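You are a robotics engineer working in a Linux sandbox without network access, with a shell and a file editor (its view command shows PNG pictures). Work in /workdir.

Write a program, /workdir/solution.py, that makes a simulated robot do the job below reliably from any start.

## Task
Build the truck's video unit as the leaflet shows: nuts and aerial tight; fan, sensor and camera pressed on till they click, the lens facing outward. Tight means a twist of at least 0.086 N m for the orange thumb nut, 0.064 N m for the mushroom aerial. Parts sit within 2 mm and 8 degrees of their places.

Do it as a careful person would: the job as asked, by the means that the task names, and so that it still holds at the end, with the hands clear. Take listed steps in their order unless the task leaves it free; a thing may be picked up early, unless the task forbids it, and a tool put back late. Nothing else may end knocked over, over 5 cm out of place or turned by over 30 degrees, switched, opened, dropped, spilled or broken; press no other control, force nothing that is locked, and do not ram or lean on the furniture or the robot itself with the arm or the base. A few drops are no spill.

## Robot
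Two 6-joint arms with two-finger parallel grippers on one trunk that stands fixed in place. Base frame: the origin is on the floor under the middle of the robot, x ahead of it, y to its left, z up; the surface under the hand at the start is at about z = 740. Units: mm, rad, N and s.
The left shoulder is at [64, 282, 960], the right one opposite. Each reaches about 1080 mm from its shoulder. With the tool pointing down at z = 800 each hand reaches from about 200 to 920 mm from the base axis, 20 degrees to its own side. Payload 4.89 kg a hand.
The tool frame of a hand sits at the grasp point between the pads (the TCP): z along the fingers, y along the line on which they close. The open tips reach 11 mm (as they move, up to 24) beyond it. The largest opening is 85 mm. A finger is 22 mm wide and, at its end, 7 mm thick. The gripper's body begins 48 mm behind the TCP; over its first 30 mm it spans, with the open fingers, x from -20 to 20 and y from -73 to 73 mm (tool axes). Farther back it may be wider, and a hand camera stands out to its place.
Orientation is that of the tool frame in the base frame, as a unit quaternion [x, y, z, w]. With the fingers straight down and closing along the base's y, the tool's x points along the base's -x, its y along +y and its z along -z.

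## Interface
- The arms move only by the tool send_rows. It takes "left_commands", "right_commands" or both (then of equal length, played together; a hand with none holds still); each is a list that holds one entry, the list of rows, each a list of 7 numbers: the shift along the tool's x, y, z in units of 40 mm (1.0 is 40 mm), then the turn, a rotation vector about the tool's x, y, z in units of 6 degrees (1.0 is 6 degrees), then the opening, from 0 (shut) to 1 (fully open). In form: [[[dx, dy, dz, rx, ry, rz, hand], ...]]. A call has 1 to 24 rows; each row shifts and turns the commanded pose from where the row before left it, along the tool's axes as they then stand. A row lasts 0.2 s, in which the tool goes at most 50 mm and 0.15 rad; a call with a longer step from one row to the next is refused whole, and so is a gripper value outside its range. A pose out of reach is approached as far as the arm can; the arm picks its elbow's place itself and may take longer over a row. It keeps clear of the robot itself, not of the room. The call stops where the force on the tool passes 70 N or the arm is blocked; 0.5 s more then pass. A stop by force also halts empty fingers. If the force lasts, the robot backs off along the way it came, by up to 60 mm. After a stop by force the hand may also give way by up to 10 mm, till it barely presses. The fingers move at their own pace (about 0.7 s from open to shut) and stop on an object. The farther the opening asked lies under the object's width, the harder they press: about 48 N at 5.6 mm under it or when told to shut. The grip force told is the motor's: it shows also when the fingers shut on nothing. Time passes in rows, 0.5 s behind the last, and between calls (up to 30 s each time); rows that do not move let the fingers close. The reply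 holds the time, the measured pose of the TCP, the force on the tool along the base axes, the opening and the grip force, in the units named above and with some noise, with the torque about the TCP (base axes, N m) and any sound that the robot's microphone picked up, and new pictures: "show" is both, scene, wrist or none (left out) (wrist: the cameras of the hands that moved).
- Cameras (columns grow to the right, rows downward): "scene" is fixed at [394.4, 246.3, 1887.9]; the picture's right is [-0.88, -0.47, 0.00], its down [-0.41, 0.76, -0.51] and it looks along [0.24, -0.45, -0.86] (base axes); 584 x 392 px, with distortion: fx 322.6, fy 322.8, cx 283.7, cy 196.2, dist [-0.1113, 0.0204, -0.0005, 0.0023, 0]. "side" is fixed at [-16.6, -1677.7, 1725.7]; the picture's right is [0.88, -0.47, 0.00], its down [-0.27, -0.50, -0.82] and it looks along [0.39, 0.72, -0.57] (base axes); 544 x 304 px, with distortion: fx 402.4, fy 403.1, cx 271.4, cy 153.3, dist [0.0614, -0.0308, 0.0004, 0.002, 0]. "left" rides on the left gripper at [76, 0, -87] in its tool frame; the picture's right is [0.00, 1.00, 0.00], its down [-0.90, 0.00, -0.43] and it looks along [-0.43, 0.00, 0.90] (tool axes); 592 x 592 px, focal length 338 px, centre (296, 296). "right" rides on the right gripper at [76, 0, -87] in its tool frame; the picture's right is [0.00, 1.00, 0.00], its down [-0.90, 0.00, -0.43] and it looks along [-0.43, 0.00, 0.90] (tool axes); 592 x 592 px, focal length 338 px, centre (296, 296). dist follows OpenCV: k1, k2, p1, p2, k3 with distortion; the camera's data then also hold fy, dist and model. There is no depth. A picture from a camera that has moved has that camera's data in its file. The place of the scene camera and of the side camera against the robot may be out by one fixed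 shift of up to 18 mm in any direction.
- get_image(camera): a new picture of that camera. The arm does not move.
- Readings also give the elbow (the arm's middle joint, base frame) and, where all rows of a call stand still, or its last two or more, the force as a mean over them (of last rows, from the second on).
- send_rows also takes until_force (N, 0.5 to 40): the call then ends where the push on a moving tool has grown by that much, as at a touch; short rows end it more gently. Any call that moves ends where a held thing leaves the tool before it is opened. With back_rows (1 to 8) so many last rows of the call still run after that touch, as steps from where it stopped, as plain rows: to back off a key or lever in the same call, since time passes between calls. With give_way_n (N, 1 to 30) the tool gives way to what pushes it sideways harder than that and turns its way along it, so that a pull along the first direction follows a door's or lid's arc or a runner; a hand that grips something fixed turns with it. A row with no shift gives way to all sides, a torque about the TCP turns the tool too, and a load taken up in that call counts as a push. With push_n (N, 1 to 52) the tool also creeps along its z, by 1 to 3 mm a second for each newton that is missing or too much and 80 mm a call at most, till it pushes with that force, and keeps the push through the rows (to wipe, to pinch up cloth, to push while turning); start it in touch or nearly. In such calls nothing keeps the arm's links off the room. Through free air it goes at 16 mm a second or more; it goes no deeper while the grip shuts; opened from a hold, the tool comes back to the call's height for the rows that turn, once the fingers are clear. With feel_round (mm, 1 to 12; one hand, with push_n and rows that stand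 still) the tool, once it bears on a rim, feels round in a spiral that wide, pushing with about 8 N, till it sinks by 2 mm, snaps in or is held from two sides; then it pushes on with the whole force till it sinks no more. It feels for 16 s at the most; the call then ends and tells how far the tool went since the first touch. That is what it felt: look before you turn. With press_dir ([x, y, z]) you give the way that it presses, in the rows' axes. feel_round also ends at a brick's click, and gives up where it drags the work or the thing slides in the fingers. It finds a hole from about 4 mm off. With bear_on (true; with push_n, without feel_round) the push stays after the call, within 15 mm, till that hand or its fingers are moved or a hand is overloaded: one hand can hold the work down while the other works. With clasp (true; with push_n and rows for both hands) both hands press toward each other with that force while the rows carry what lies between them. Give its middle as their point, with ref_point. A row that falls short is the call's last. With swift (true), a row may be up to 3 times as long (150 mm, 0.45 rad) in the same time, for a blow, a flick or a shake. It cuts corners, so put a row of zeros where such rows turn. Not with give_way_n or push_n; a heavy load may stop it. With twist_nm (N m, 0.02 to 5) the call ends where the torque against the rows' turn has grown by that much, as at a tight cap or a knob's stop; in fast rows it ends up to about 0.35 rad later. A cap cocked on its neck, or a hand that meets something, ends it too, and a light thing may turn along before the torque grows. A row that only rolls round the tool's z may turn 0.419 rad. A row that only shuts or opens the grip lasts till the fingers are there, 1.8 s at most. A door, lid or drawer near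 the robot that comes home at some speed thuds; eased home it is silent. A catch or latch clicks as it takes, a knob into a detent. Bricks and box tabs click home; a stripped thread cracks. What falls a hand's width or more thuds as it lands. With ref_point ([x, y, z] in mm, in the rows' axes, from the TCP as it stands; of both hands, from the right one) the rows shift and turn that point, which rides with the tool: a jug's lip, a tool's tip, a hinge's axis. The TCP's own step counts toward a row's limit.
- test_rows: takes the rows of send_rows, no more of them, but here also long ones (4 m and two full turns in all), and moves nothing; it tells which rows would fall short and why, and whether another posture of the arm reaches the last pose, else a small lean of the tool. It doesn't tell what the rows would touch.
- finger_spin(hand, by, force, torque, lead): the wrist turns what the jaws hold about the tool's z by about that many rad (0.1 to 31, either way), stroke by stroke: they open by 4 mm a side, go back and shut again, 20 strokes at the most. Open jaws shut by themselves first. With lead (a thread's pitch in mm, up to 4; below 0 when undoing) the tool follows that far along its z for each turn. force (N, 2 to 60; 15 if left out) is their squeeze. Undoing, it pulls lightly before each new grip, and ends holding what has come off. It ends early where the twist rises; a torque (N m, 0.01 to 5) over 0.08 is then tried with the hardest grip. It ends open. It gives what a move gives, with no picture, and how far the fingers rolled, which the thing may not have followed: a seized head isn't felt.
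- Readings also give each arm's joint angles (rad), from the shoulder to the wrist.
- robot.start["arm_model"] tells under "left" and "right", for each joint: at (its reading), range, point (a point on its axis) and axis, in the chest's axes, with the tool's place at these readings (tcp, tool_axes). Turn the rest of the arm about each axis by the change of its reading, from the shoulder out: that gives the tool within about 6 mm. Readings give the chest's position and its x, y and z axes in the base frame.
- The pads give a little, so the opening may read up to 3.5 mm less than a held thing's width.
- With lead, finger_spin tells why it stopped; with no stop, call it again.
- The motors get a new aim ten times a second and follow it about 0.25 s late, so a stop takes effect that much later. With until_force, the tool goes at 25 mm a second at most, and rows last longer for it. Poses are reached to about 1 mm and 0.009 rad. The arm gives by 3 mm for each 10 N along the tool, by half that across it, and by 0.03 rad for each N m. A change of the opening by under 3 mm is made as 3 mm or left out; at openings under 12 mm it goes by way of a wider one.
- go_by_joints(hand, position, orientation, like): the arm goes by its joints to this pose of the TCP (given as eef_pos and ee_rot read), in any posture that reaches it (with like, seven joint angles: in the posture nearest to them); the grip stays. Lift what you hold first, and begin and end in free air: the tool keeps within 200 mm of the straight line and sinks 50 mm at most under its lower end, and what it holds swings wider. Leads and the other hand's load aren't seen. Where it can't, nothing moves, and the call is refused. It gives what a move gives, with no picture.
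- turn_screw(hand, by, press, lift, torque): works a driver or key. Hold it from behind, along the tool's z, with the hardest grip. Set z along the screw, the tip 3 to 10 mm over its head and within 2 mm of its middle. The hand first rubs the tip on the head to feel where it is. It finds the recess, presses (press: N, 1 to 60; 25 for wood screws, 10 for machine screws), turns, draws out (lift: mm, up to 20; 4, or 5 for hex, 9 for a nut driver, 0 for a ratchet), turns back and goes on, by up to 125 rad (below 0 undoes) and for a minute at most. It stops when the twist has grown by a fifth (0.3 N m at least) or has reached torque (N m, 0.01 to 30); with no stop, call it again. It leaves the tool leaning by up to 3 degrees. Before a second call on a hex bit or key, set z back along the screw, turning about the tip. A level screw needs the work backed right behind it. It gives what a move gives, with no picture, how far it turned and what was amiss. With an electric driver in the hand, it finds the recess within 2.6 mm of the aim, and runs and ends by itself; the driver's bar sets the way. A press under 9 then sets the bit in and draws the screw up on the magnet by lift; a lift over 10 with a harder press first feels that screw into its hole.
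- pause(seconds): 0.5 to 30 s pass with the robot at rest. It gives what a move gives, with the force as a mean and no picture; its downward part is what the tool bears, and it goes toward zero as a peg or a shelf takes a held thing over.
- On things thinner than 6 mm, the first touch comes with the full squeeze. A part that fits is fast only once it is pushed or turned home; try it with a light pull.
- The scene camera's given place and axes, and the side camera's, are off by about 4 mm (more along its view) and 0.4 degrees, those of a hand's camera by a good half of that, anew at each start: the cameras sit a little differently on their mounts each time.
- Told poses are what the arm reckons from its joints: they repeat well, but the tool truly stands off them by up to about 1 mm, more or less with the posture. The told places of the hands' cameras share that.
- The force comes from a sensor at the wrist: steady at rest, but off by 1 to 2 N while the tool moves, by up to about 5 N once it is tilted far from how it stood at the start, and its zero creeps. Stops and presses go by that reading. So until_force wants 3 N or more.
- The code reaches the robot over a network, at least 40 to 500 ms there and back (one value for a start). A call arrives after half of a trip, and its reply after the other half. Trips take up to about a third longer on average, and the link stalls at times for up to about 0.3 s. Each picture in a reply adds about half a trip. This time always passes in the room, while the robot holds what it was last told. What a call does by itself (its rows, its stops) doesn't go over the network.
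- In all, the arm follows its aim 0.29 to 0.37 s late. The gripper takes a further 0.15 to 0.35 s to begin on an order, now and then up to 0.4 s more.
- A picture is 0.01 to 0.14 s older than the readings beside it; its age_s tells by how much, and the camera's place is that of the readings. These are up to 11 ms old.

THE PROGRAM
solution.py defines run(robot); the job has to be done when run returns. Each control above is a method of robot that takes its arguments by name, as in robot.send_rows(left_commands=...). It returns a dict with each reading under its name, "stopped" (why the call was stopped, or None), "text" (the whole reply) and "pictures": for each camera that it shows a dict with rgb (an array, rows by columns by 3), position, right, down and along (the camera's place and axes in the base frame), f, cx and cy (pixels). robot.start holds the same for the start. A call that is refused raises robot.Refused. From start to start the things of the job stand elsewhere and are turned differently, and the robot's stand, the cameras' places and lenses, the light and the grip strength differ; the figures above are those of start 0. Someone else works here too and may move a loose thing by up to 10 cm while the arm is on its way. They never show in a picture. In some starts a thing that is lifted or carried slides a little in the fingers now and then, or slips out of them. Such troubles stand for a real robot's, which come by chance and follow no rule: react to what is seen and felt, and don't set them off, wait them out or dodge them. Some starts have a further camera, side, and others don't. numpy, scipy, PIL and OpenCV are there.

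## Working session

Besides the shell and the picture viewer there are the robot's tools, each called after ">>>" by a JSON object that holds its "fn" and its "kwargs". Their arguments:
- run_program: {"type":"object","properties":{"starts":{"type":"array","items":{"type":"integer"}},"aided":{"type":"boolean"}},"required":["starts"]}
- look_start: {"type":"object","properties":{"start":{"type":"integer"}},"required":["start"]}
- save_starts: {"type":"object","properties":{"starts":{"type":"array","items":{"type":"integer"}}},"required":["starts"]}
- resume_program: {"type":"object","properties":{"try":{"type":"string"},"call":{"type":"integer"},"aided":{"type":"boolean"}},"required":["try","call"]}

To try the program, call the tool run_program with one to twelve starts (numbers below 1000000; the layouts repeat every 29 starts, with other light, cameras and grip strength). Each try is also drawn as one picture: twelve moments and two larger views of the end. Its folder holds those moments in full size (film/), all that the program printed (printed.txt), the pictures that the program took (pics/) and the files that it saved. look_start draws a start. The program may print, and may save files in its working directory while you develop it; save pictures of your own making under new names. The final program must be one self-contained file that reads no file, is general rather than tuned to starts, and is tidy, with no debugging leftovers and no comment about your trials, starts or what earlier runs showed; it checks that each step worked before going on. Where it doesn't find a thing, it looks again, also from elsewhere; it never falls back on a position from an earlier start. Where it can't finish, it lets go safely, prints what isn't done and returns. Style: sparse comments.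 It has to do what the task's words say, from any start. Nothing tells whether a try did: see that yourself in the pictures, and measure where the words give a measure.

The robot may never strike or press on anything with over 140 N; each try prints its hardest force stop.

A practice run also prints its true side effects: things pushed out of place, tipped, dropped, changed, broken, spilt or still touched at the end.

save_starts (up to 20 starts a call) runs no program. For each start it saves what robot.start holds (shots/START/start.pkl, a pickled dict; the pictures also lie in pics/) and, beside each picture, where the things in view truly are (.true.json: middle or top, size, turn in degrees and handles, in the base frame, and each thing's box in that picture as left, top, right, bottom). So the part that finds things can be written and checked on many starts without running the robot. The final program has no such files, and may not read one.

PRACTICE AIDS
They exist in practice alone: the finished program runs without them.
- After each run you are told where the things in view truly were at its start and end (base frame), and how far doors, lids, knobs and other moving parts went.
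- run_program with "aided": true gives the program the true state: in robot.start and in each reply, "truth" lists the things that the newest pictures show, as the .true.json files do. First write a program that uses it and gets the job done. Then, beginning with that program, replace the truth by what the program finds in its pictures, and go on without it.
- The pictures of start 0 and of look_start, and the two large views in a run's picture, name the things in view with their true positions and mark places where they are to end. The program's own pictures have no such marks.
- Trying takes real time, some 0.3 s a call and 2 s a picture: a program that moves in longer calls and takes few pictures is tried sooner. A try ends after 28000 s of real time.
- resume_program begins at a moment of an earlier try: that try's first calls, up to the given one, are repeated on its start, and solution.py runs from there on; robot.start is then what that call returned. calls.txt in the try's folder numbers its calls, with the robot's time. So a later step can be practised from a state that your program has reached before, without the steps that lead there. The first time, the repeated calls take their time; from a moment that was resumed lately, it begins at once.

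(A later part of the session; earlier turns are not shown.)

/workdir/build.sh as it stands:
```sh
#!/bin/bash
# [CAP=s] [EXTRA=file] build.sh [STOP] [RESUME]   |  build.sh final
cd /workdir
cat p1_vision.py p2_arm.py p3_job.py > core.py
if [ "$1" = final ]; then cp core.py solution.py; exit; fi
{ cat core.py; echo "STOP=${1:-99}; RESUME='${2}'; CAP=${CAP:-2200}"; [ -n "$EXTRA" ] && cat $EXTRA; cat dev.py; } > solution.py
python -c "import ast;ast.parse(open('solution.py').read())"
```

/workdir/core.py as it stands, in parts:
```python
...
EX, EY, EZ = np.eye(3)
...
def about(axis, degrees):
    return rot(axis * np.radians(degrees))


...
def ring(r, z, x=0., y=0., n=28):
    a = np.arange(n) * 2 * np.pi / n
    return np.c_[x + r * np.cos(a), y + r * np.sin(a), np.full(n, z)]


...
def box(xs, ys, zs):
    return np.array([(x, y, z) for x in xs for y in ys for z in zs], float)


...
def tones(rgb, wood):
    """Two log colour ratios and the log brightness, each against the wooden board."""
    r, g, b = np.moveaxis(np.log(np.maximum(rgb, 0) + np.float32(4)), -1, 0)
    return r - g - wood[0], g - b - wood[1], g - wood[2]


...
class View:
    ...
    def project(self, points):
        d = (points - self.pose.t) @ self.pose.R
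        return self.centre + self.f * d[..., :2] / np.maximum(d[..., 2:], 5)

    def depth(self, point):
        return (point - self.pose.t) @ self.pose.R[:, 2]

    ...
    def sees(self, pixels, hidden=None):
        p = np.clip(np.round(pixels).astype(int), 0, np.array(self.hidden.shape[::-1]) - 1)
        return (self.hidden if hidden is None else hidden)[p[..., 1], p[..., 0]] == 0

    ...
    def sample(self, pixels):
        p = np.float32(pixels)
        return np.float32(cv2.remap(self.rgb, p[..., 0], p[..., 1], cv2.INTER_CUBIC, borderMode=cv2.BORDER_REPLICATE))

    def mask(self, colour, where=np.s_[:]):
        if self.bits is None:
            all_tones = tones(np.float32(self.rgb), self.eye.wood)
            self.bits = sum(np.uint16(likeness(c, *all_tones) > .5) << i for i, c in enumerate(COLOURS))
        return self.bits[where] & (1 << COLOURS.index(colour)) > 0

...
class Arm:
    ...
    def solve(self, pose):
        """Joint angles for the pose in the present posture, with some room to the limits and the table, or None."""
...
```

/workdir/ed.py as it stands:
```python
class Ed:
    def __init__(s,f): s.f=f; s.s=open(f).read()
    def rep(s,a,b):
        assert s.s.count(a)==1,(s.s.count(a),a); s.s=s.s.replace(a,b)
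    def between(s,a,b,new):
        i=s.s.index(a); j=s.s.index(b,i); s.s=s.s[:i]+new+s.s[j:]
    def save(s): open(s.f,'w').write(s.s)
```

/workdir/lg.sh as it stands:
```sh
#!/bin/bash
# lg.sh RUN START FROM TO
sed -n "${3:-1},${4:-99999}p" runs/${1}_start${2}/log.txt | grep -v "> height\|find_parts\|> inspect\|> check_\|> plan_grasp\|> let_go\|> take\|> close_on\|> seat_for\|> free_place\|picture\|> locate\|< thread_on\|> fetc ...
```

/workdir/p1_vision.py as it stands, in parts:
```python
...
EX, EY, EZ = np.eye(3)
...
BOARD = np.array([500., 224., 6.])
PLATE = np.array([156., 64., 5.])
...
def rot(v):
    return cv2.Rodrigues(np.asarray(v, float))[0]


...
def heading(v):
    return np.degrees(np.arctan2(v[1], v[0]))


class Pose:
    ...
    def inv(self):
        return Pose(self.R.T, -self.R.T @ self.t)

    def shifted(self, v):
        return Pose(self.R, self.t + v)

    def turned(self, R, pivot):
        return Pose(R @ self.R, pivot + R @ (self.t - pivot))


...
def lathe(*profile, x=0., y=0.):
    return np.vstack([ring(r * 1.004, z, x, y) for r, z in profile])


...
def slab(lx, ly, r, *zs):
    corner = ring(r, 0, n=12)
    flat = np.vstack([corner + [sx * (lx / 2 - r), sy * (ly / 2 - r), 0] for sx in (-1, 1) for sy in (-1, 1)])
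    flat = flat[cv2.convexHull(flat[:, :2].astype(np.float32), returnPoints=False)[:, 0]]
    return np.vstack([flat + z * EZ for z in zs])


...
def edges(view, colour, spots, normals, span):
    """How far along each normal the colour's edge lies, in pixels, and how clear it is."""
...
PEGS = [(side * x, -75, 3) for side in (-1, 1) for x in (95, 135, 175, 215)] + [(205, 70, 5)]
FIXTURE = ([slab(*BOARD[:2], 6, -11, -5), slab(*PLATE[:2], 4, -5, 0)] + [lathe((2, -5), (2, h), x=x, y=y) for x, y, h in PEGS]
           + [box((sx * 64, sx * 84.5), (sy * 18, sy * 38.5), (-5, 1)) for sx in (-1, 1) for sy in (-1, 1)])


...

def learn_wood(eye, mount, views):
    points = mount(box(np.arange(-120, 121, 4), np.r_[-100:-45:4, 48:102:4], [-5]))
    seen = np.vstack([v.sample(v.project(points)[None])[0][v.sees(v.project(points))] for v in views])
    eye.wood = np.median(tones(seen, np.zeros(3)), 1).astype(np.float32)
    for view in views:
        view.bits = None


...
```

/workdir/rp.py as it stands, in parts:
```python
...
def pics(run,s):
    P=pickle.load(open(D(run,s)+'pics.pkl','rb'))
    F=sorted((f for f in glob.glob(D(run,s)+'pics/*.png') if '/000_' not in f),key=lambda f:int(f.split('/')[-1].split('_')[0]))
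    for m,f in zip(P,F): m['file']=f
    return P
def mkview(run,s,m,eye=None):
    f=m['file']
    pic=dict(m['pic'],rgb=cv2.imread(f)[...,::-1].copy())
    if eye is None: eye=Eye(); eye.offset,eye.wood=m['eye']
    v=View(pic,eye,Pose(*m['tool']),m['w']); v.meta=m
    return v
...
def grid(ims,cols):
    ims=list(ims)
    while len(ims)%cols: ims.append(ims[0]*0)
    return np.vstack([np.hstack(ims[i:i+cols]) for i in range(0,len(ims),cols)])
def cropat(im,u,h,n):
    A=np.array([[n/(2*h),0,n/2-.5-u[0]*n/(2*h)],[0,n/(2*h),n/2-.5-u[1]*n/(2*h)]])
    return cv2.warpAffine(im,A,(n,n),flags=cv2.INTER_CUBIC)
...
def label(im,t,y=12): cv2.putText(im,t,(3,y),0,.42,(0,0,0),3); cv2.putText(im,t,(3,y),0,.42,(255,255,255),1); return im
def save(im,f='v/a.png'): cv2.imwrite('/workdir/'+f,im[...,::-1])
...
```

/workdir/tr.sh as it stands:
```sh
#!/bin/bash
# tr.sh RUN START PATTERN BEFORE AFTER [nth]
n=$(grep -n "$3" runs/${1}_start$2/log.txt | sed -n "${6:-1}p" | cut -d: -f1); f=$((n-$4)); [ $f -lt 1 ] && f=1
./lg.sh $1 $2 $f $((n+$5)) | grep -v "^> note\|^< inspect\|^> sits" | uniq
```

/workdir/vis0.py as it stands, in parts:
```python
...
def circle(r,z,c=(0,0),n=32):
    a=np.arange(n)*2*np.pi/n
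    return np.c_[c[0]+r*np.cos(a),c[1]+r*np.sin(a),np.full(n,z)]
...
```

```bash
cd /workdir && cat > a1.py <<'E'
from rp import *
P=pics('018',70)
c=np.array([728,202,748.])
ims=[];ms=[]
for m in P[:40]:
    v=mkview('018',70,m)
    if v.sees(v.project(c+ring(25,0,n=8))).all() and len(ims)<6 and m['n']>30:
        u=v.project(c); h=60*338/v.depth(c)
        ims.append(label(cropat(v.rgb,u,h,250).copy(),'%d %s'%(m['n'],m['side']))); ms.append(cropat(np.uint8(v.mask('green'))[...,None].repeat(3,2)*255,u,h,250))
        px=v.project(c+box((-14,14),(-14,14),[0])@about(EZ,-27).T); rgb=v.sample(px[None])[0]
        print(m['n'],m['side'],v.eye.wood,rgb.round().tolist(),np.round(tones(rgb,v.eye.wood),2).tolist())
save(grid(ims+ms,len(ims)))
E
python a1.py; grep -n "< note" runs/018_start70/log.txt | head -3 | cut -c1-900
```

```text
57 left [0.14 0.29 4.92] [[25.0, 69.0, 44.0], [29.0, 59.0, 37.0], [25.0, 67.0, 41.0], [23.0, 58.0, 38.0]] [[-1.0700000524520874, -0.7900000214576721, -1.0399999618530273, -0.9700000286102295], [0.11999999731779099, 0.12999999523162842, 0.1599999964237213, 0.09000000357627869], [-0.6299999952316284, -0.7799999713897705, -0.6600000262260437, -0.7900000214576721]]
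60 left [0.14 0.29 4.92] [[71.0, 101.0, 84.0], [63.0, 88.0, 71.0], [74.0, 104.0, 87.0], [59.0, 87.0, 70.0]] [[-0.47999998927116394, -0.46000000834465027, -0.4699999988079071, -0.5099999904632568], [-0.11999999731779099, -0.09000000357627869, -0.11999999731779099, -0.09000000357627869], [-0.27000001072883606, -0.4000000059604645, -0.23999999463558197, -0.4099999964237213]]
63 left [0.14 0.29 4.92] [[45.0, 95.0, 66.0], [36.0, 81.0, 55.0], [50.0, 95.0, 69.0], [44.0, 85.0, 61.0]] [[-0.8500000238418579, -0.8999999761581421, -0.75, -0.7599999904632568], [0.05000000074505806, 0.07000000029802322, 0.009999999776482582, 0.019999999552965164], [-0.3199999928474426, -0.47999998927116394, -0.3199999928474426, -0.4300000071525574]]
66 left [0.14 0.29 4.92] [[29.0, 76.0, 49.0], [28.0, 65.0, 44.0], [26.0, 74.0, 47.0], [29.0, 68.0, 45.0]] [[-1.0299999713897705, -0.9100000262260437, -1.100000023841858, -0.9200000166893005], [0.11999999731779099, 0.07000000029802322, 0.12999999523162842, 0.09000000357627869], [-0.5400000214576721, -0.6899999976158142, -0.5600000023841858, -0.6399999856948853]]
69 left [0.14 0.29 4.92] [[31.0, 79.0, 50.0], [31.0, 71.0, 48.0], [27.0, 73.0, 47.0], [33.0, 75.0, 49.0]] [[-1.0099999904632568, -0.8999999761581421, -1.0499999523162842, -0.8999999761581421], [0.14000000059604645, 0.07000000029802322, 0.11999999731779099, 0.10000000149011612], [-0.5, -0.6000000238418579, -0.5799999833106995, -0.550000011920929]]
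72 left [0.14 0.29 4.92] [[29.0, 74.0, 47.0], [38.0, 66.0, 44.0], [29.0, 72.0, 45.0], [22.0, 57.0, 37.0]] [[-1.0, -0.6499999761581421, -0.9800000190734863, -1.0], [0.12999999523162842, 0.07999999821186066, 0.14000000059604645, 0.10000000149011612], [-0.5600000023841858, -0.6700000166893005, -0.5899999737739563, -0.8100000023841858]]
30: < note [<purple board 638.1 48.9 749.6 ax[-0.12  0.    0.99] s0.49 low739.3>, <aerial 845.5 -48.2 755.6 ax[ 0.81 -0.58  0.06] s0.46 low745.7>, <fan 839.9 179.6 751.2 ax[0. 0. 1.] s0.43 low745.7>, <sensor 868.2 -164.1 752.7 ax[-0.  0.  1.] s0.38 low745.7>, <camera 728.7 210.2 762.1 ax[-0.4  -0.85  0.34] s0.22 low742.9>, <nut 867.2 239.4 753.7 ax[ 0.97 -0.26  0.  ] s0.37 low745.7>, <grommet 711.7 106.8 750.7 ax[-0.  0.  1.] s0.62 low745.7>, <grommet 704.6 -29.5 750.7 ax[0. 0. 1.] s0.60 low745.7>, <grommet 639.6 -26.1 745.4 ax[1.   0.08 0.  ] s0.62 low739.7>, <grommet 670.1 185.2 750.2 ax[ 0.23  0.95 -0.19] s0.45 low743.6>, <standoff 722.8 -190.5 752.7 ax[0. 0. 1.] s0.29 low745.7>, <standoff 864.9 -4.5 752.7 ax[-0. -0.  1.] s0.42 low745.7>, <standoff 890.6 25.9 744.7 ax[1.   0.05 0.  ] s0.27 low739.7>]
53: < note [<purple board 639.1 48.6 750.7 ax[-0.13 -0.    0.99] s0.48 low740.3>, <aerial 846.5 -47.6 756.1 ax[ 0.81 -0.58  0.06] s0.44 low746.2>, <fan 841.2 179.7 751.7 ax[ 0. -0.  1.] s0.53 low746.2>, <camera 634.2 180.8 754.2 ax[ 0. -0.  1.] s0.37 low740.2>, <camera 988.4 8.1 757.7 ax[0.52 0.1  0.85] s0.23 low738.0>, <nut 869.0 240.1 754.2 ax[ 0.97 -0.26 -0.  ] s0.53 low746.2>, <nut 867.8 323.5 748.2 ax[ 0.21 -0.98  0.  ] s0.52 low740.2>, <grommet 712.9 106.7 751.2 ax[-0. -0.  1.] s0.65 low746.2>, <grommet 705.9 -29.3 751.2 ax[ 0. -0.  1.] s0.70 low746.2>, <grommet 671.0 184.7 751.2 ax[ 0. -0.  1.] s0.69 low746.2>, <grommet 640.5 -26.2 746.0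 ax[1.   0.08 0.  ] s0.59 low740.2>, <standoff 866.0 -4.3 753.2 ax[-0.  0.  1.] s0.51 low746.2>, <standoff 891.4 26.2 745.2 ax[ 1.    0.04 -0.  ] s0.41 low740.2>]
64:    < note [<purple board 639.5 48.9 750.7 ax[-0.12 -0.    0.99] s0.56 low740.3>, <camera 634.5 181.1 754.2 ax[-0.  0.  1.] s0.35 low740.2>, <grommet 712.9 106.6 751.2 ax[ 0. -0.  1.] s0.52 low746.2>, <grommet 670.9 184.1 753.1 ax[-0. -0.  1.] s0.70 low748.1>]
```

View /workdir/v/a.png

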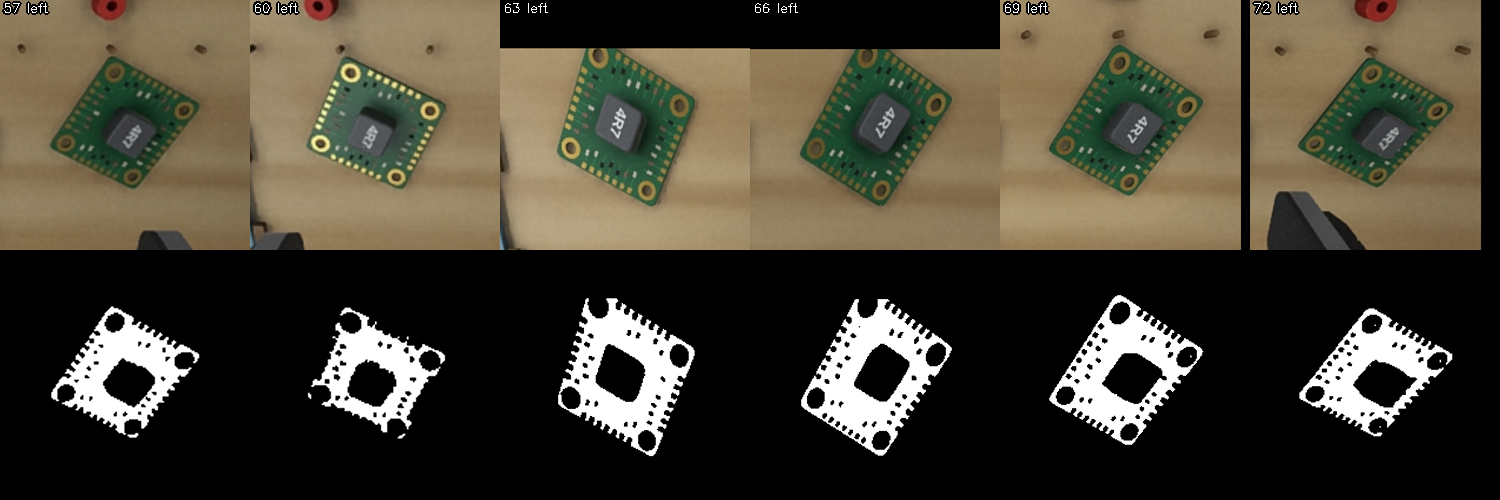

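```bash
cd /workdir && grep -E "< plan_grasp|TROUBLE|TOUCH.*xx|< locate|CHECKPOINT|< check_mount" runs/018_start78/log.txt | awk '/step 8/{f=1} f' | cut -c1-200; ./tr.sh 018 78 'fingers met something over the standoff' 8 1 1 | cut -c1-200;  ./tr.sh 018 78 'fingers met something over the standoff' 7 1 2 | cut -c1-200; ./tr.sh 018 78 'did not get the standoff' 8 6 1 | cut -c1-200; cat > a1.py <<'E'
from rp import *
P=[m for m in pics('018',78) if m['ctx'][-1:]==['inspect'] and m['n']>290]
c=np.array([835,-176,745.])
ims=[]
for m in P:
    v=mkview('018',78,m)
    if v.sees(v.project(c[None])).all() and v.depth(c)<260:
        u=v.project(c); h=70*338/v.depth(c)
        ims.append(label(cropat(np.uint8(np.clip(v.rgb*1.3,0,255)),u,h,280).copy(),'%d %s'%(m['n'],m['side'])))
save(grid(ims[:15],5))
E
python a1.py
```

```text
CHECKPOINT call 311 step 8 t420 cpu 30
  < locate <standoff 834.3 -175.5 746.5 ax[0.98 0.11 0.19] s0.39 low740.3> truth [835.0, -176.0, 745.0] tilt 90 yaw 95.0
   < plan_grasp G(P(839.2 -173.0 768.1|z[ 0.15 -0.08 -0.99] h-174) w10 cost22.5 risk8.5)
!!! TROUBLE the fingers met something over the standoff
CHECKPOINT call 324 step 8 t441 cpu 33
  < locate <standoff 834.4 -175.5 745.1 ax[1.  0.1 0. ] s0.29 low740.1> truth [835.0, -176.0, 745.0] tilt 90 yaw 95.0
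   < plan_grasp G(P(842.3 -174.0 766.1|z[ 0.   -0.04 -1.  ] h-174) w10 cost24.2 risk5.8)
!!! TROUBLE the fingers met something over the standoff
CHECKPOINT call 342 step 8 t471 cpu 41
  < locate <standoff 834.1 -176.0 745.2 ax[ 0.97  0.12 -0.23] s0.31 low738.7> truth [835.0, -176.0, 745.0] tilt 90 yaw 95.0
   < plan_grasp G(P(839.7 -175.3 769.1|z[-0.23 -0.03 -0.97] h97) w14 cost29.0 risk2.6)
!!! TROUBLE the fingers did not get the standoff
CHECKPOINT call 362 step 8 t514 cpu 52
  < locate <standoff 826.8 -177.4 745.8 ax[0.99 0.01 0.16] s0.40 low739.8> truth [827.0, -178.0, 745.0] tilt 90 yaw 90.0
!!! TROUBLE there is no way to take the standoff
CHECKPOINT call 376 step 8 t534 cpu 58
  < locate <standoff 826.7 -177.4 744.7 ax[ 0.99 -0.03  0.14] s0.33 low738.8> truth [827.0, -178.0, 745.0] tilt 90 yaw 90.0
!!! TROUBLE there is no way to take the standoff
CHECKPOINT call 389 step 8 t552 cpu 66
  < locate <standoff 826.9 -177.4 745.1 ax[-1. -0. -0.] s0.35 low740.1> truth [827.0, -178.0, 745.0] tilt 90 yaw 90.0
!!! TROUBLE there is no way to take the standoff
CHECKPOINT call 403 step 8 t572 cpu 72
  < locate <standoff 826.3 -177.4 745.1 ax[ 1. -0.  0.] s0.25 low740.1> truth [827.0, -178.0, 745.0] tilt 90 yaw 90.0
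!!! TROUBLE there is no way to take the standoff
< plan_grasp G(P(839.2 -173.0 768.1|z[ 0.15 -0.08 -0.99] h-174) w10 cost22.5 risk8.5)
#319 t431.6 right=2 -> [825.0, -166.7, 858.6] F[0.1, -0.1, 0.1] w16.8 
#320 t435.4 right=15 until_force=5 -> [836.5, -172.3, 784.4] F[-0.8, 0.0, 0.7] w16.8 
#321 t436.3 right=1 -> [836.4, -172.2, 784.4] F[-0.9, 0.1, 0.9] w16.8 
#322 t438.1 right=6 until_force=4 -> [838.0, -173.3, 774.2] F[-0.4, -0.1, 0.3] w16.8 stopped in row 6 (right hand): TOUCH
!!! TROUBLE the fingers met something over the standoff
> recover []
< plan_grasp G(P(842.3 -174.0 766.1|z[ 0. -0.04 -1. ] h-174) w10 cost24.2 risk5.8)
#337 t462.0 right=6 -> [842.1, -170.9, 856.4] F[-0.8, -0.3, 0.8] w16.8 
#338 t466.0 right=16 until_force=5 -> [842.6, -173.4, 779.2] F[-0.5, -0.1, 0.5] w16.8 
#339 t466.9 right=1 -> [842.6, -173.4, 779.2] F[-0.6, 0.3, 0.8] w16.8 
#340 t468.6 right=5 until_force=4 -> [842.0, -173.8, 771.3] F[-0.9, 0.4, 0.1] w16.8 stopped in row 5 (right hand): TOUCH
!!! TROUBLE the fingers met something over the standoff
> recover []
< plan_grasp G(P(839.7 -175.3 769.1|z[-0.23 -0.03 -0.97] h97) w14 cost29.0 risk2.6)
#355 t499.6 right=23 -> [861.0, -173.7, 859.5] F[-1.0, -0.1, 0.2] w20.7 
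#356 t503.6 right=16 until_force=5 -> [843.6, -175.1, 785.2] F[-1.1, 0.1, 0.6] w20.7 
#357 t504.5 right=1 -> [843.6, -175.2, 785.1] F[-1.3, -0.2, 0.6] w20.7 
#358 t506.5 right=6 until_force=4 -> [839.3, -176.0, 769.7] F[-0.7, 0.3, 0.3] w20.7 
#359 t508.9 right=1 -> [839.9, -175.3, 772.4] F[0.0, -0.1, 1.6] w0.0 stopped in row 1 (right hand): the held thing left the tool SYNC
!!! TROUBLE the fingers did not get the standoff
> recover []
#360 t510.9 right=1 -> [839.9, -175.2, 772.4] F[-0.1, -0.4, 0.0] w8.1 
#361 t512.7 right=5 -> [860.2, -172.9, 858.2] F[-0.3, 0.5, -0.3] w8.1 
#362 t513.7 right=1 -> [860.2, -172.9, 858.4] F[-0.4, 0.7, -0.1] w8.1 
CHECKPOINT call 362 step 8 t514 cpu 52
> install [8]
```

View /workdir/v/a.png

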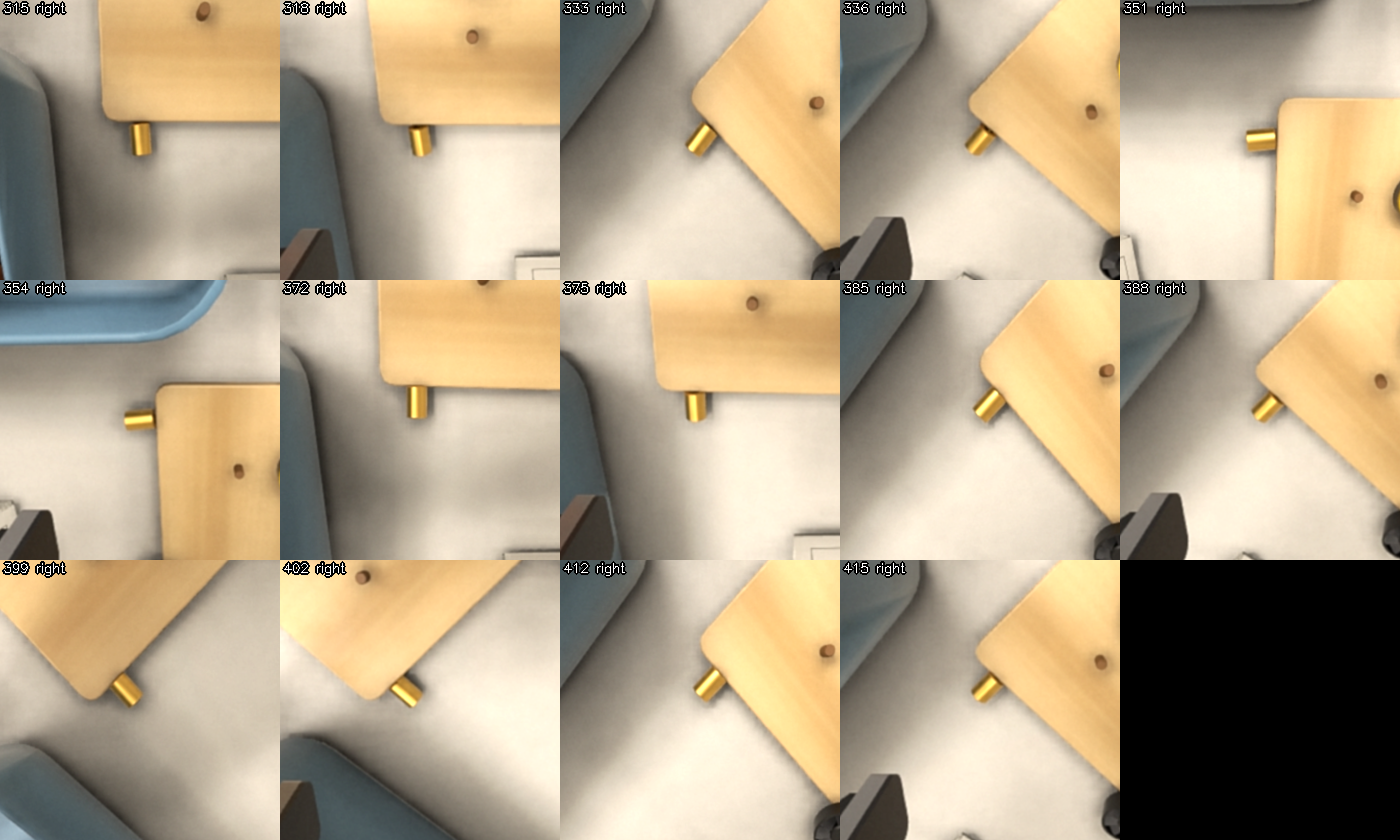

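```bash
cd /workdir && cat > e1.py <<'E'
from ed import Ed
v=Ed('p1_vision.py')
v.rep('''FIXTURE = ([slab(*BOARD[:2], 6, -11, -5), slab(*PLATE[:2], 4, -5, 0)] + [lathe((2, -5), (2, h), x=x, y=y) for x, y, h in PEGS]
           + [box((sx * 64, sx * 84.5), (sy * 18, sy * 38.5), (-5, 1)) for sx in (-1, 1) for sy in (-1, 1)])
''','''FIXTURE = ([slab(*BOARD[:2], 6, -11, -5)] + [lathe((2, -5), (2, h), x=x, y=y) for x, y, h in PEGS]
           + [box((sx * 64, sx * 84.5), (sy * 18, sy * 38.5), (-5, 1)) for sx in (-1, 1) for sy in (-1, 1)])
''')
v.rep('''def learn_wood(''','''def fit_board(pose, views):
    """The wooden board's pose drawn onto its edges in the views, and how much of them was met."""
    sides = [(box(np.arange(-240, 241, 6), [s * BOARD[1] / 2], [-5]), s * EY) for s in (-1, 1)]
    sides += [(box([s * BOARD[0] / 2], np.arange(-102, 103, 6), [-5]), s * EX) for s in (-1, 1)]
    prior, total, met = np.diag(np.array([4, 4, .02]) ** -2.), np.zeros(3), 0
    for span in (24, 14, 8, 4, 3):
        rows = []
        for view in views:
            for points, outward in sides:
                spots, outward = pose(points), pose.R @ outward
                spots -= EZ * BOARD[2] * ((view.pose.t - spots[0]) @ outward > 0)  # a side that shows is wood too
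                spots = spots[view.sees(view.project(spots)) & (view.depth(spots) > 50)]
                if len(spots):
                    along = view.project(spots + np.cross(outward, EZ)) - view.project(spots)
                    normals = along[:, ::-1] * [1, -1] / np.hypot(*along.T)[:, None]
                    normals *= np.sign(view.rate(spots, normals) @ outward)[:, None]
                    rate = view.rate(spots, normals)
                    rows.append((np.c_[rate[:, :2], np.cross(spots - pose.t, rate)[:, 2]], *edges(view, 'wood', spots, normals, span)))
        if not rows:
            break
        J, offset, weight = (np.concatenate(c) for c in zip(*rows))
        step = np.zeros(3)
        for scale in (.7 * span, .4 * span, .25 * span):
            w = weight / (1 + ((offset - J @ step) / scale) ** 2) ** 2
            step = np.linalg.solve((J.T * w) @ J + prior, (J.T * w) @ offset - prior @ total)
        total += step
        pose, met = pose.turned(rot(EZ * step[2]), pose.t).shifted(np.r_[step[:2], 0]), w.mean()
    return met, pose


def learn_wood(''')
v.save()
E
python e1.py && ./build.sh 99 && cat > b1.py <<'E'
from rp import *
import sys,time
ims=[]
for s in map(int,sys.argv[2:]):
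    P=[m for m in pics(sys.argv[1],s) if m['ctx'][-1:]==['inspect']]
    out=[]
    for a,b in list(zip(P[::2],P[1::2]))[:40]:
        V=[mkview(sys.argv[1],s,m) for m in (a,b)]; M=Pose(*a['mount'])
        t=time.time(); met,B=fit_board(M,V); d=M.inv()*B
        out.append('%.2f(%.1f %.1f %.1f°)'%(met,d.t[0],d.t[1],heading(d.R[:,0])))
        if len(ims)<12 and (np.hypot(*d.t[:2])>3 or abs(heading(d.R[:,0]))>1.2 or met<.15):
            im=V[0].rgb.copy()
            for pose,col in ((M,(255,0,0)),(B,(0,255,255))):
                X=pose(np.vstack([box(np.arange(-250,251,5),(-112,112),[-5]),box((-250,250),np.arange(-112,113,5),[-5])]))
                for q in V[0].project(X[V[0].depth(X)>50]): cv2.circle(im,tuple(np.int32(q*8)),10,col,-1,cv2.LINE_AA,3)
            ims.append(label(im[:420],'%d %d %s'%(s,a['n'],out[-1])))
    print(s,' '.join(out),'%.2fs'%(time.time()-t))
if ims: save(grid(ims[::max(len(ims)//6,1)][:6],3))
E
python b1.py 018 78 71 72 74 76 77 81
```

```text
78 0.41(-0.0 -0.4 -0.1°) 0.30(0.8 -0.8 0.0°) 0.24(-1.6 0.5 -0.2°) 0.29(-1.5 0.6 -0.2°) 0.33(0.3 -0.4 0.0°) 0.35(2.3 -1.0 0.4°) 0.26(0.7 0.9 0.2°) 0.43(0.5 -0.6 0.1°) 0.42(-2.4 -0.3 -0.1°) 0.46(-0.3 0.1 0.1°) 0.44(-0.6 0.0 0.0°) 0.44(-0.1 -0.2 0.1°) 0.41(-0.6 -3.5 -0.8°) 0.43(-0.8 -3.4 -0.8°) 0.40(-0.7 -3.1 -0.8°) 0.48(-0.9 -3.5 -0.8°) 0.01s
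71 0.39(-0.0 -0.3 -0.1°) 0.41(-0.1 0.7 -0.2°) 0.49(0.0 0.9 -0.1°) 0.48(0.1 1.2 -0.1°) 0.31(-0.8 0.7 -0.1°) 0.45(0.1 1.4 0.0°) 0.43(0.0 0.3 -0.1°) 0.40(-1.0 1.0 -0.0°) 0.51(0.1 -2.9 -0.1°) 0.36(-0.3 -2.8 -0.1°) 0.39(-0.3 -0.2 0.0°) 0.26(-1.0 -0.2 0.1°) 0.23(-1.0 0.1 -0.0°) 0.42(-1.2 4.2 0.2°) 0.38(1.6 1.0 -0.0°) 0.26(-0.0 1.7 0.0°) 0.39(-0.7 1.2 0.0°) 0.40(0.0 0.2 -0.2°) 0.42(-1.2 0.0 -0.0°) 0.39(-0.1 -3.7 -0.1°) 0.40(-0.4 -3.9 -0.1°) 0.01s
72 0.19(-1.1 -1.3 -0.1°) 0.39(-0.0 0.3 0.1°) 0.45(0.9 0.3 0.1°) 0.33(0.1 -0.3 -0.0°) 0.25(-0.8 0.8 0.1°) 0.26(-1.3 -0.5 0.0°) 0.42(-0.6 -0.1 0.3°) 0.41(-2.6 1.7 -0.1°) 0.41(-0.9 1.4 0.1°) 0.46(-1.0 1.0 0.1°) 0.36(-1.0 0.5 0.2°) 0.30(-0.9 -0.9 0.1°) 0.33(-1.5 0.2 0.1°) 0.40(-1.6 0.4 -0.1°) 0.45(1.6 -0.6 0.2°) 0.48(-2.1 1.0 -0.1°) 0.44(0.0 -1.5 0.2°) 0.23(0.2 1.1 -0.0°) 0.43(-1.8 0.7 -0.1°) 0.40(1.4 -1.9 -0.1°) 0.01s
74 0.37(-0.2 0.4 0.1°) 0.59(-0.2 1.2 0.0°) 0.47(0.2 -0.4 -0.0°) 0.39(0.1 -1.1 -0.1°) 0.37(0.4 1.2 0.0°) 0.51(0.3 3.1 0.1°) 0.43(0.8 0.6 -0.1°) 0.50(0.4 1.6 -0.0°) 0.45(0.3 -0.7 -0.2°) 0.30(-0.1 1.0 0.0°) 0.41(0.5 1.4 0.1°) 0.34(0.2 1.0 0.0°) 0.53(-0.1 2.1 0.0°) 0.59(0.1 0.1 -0.1°) 0.49(-0.6 -0.4 -0.2°) 0.57(-0.2 -0.5 -0.2°) 0.48(0.6 0.4 -0.5°) 0.48(0.5 0.4 -0.4°) 0.45(0.6 -2.5 -0.1°) 0.24(-0.0 -0.3 -0.4°) 0.01s
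76 0.41(-0.3 -0.0 -0.0°) 0.24(0.5 -0.4 -0.1°) 0.41(0.7 -0.7 -0.1°) 0.42(1.1 -1.1 -0.2°) 0.42(0.9 -0.3 0.2°) 0.42(0.0 -0.3 0.2°) 0.36(0.8 -0.2 0.1°) 0.43(-0.9 1.3 0.2°) 0.37(0.2 0.5 0.2°) 0.34(0.2 0.1 0.2°) 0.36(0.1 0.6 0.2°) 0.32(0.2 0.1 0.3°) 0.44(-0.3 -0.5 0.2°) 0.35(-0.2 -0.2 0.2°) 0.44(0.0 -0.7 0.2°) 0.43(0.0 -0.8 0.1°) 0.46(-0.2 0.3 0.1°) 0.45(1.5 -2.3 -0.3°) 0.40(-0.3 -0.2 -0.1°) 0.36(-0.7 0.0 0.0°) 0.01s
77 0.31(-0.0 0.4 0.0°) 0.38(-0.2 0.3 0.1°) 0.36(0.7 -0.6 -0.1°) 0.38(0.2 -0.4 0.1°) 0.36(1.0 0.5 0.1°) 0.38(0.5 -0.5 0.2°) 0.44(0.0 -1.0 0.1°) 0.47(0.0 -0.4 0.2°) 0.26(-0.5 0.7 0.3°) 0.26(-1.3 0.8 0.4°) 0.34(-0.9 -0.4 0.1°) 0.47(-0.0 -1.2 -0.4°) 0.39(-0.8 0.1 -0.2°) 0.37(-0.0 -1.6 -0.3°) 0.41(0.4 1.0 0.0°) 0.51(-0.8 0.5 0.0°) 0.47(-0.9 0.3 -0.1°) 0.01s
81 0.39(-0.0 -0.5 -0.0°) 0.26(-0.1 1.1 -0.1°) 0.49(-0.1 -0.5 0.2°) 0.49(0.3 -1.3 -0.1°) 0.46(0.3 -1.3 -0.1°) 0.43(0.2 -1.3 -0.1°) 0.25(0.5 0.6 -0.2°) 0.38(-0.0 -0.0 -0.2°) 0.29(0.4 1.6 0.1°) 0.41(-0.1 1.0 -0.2°) 0.39(-0.5 0.4 -0.1°) 0.35(0.0 0.7 -0.1°) 0.39(-0.2 0.3 -0.0°) 0.43(0.1 -0.3 -0.0°) 0.46(0.4 0.4 -0.2°) 0.33(0.0 0.5 0.0°) 0.42(-0.8 -0.2 -0.3°) 0.01s
```

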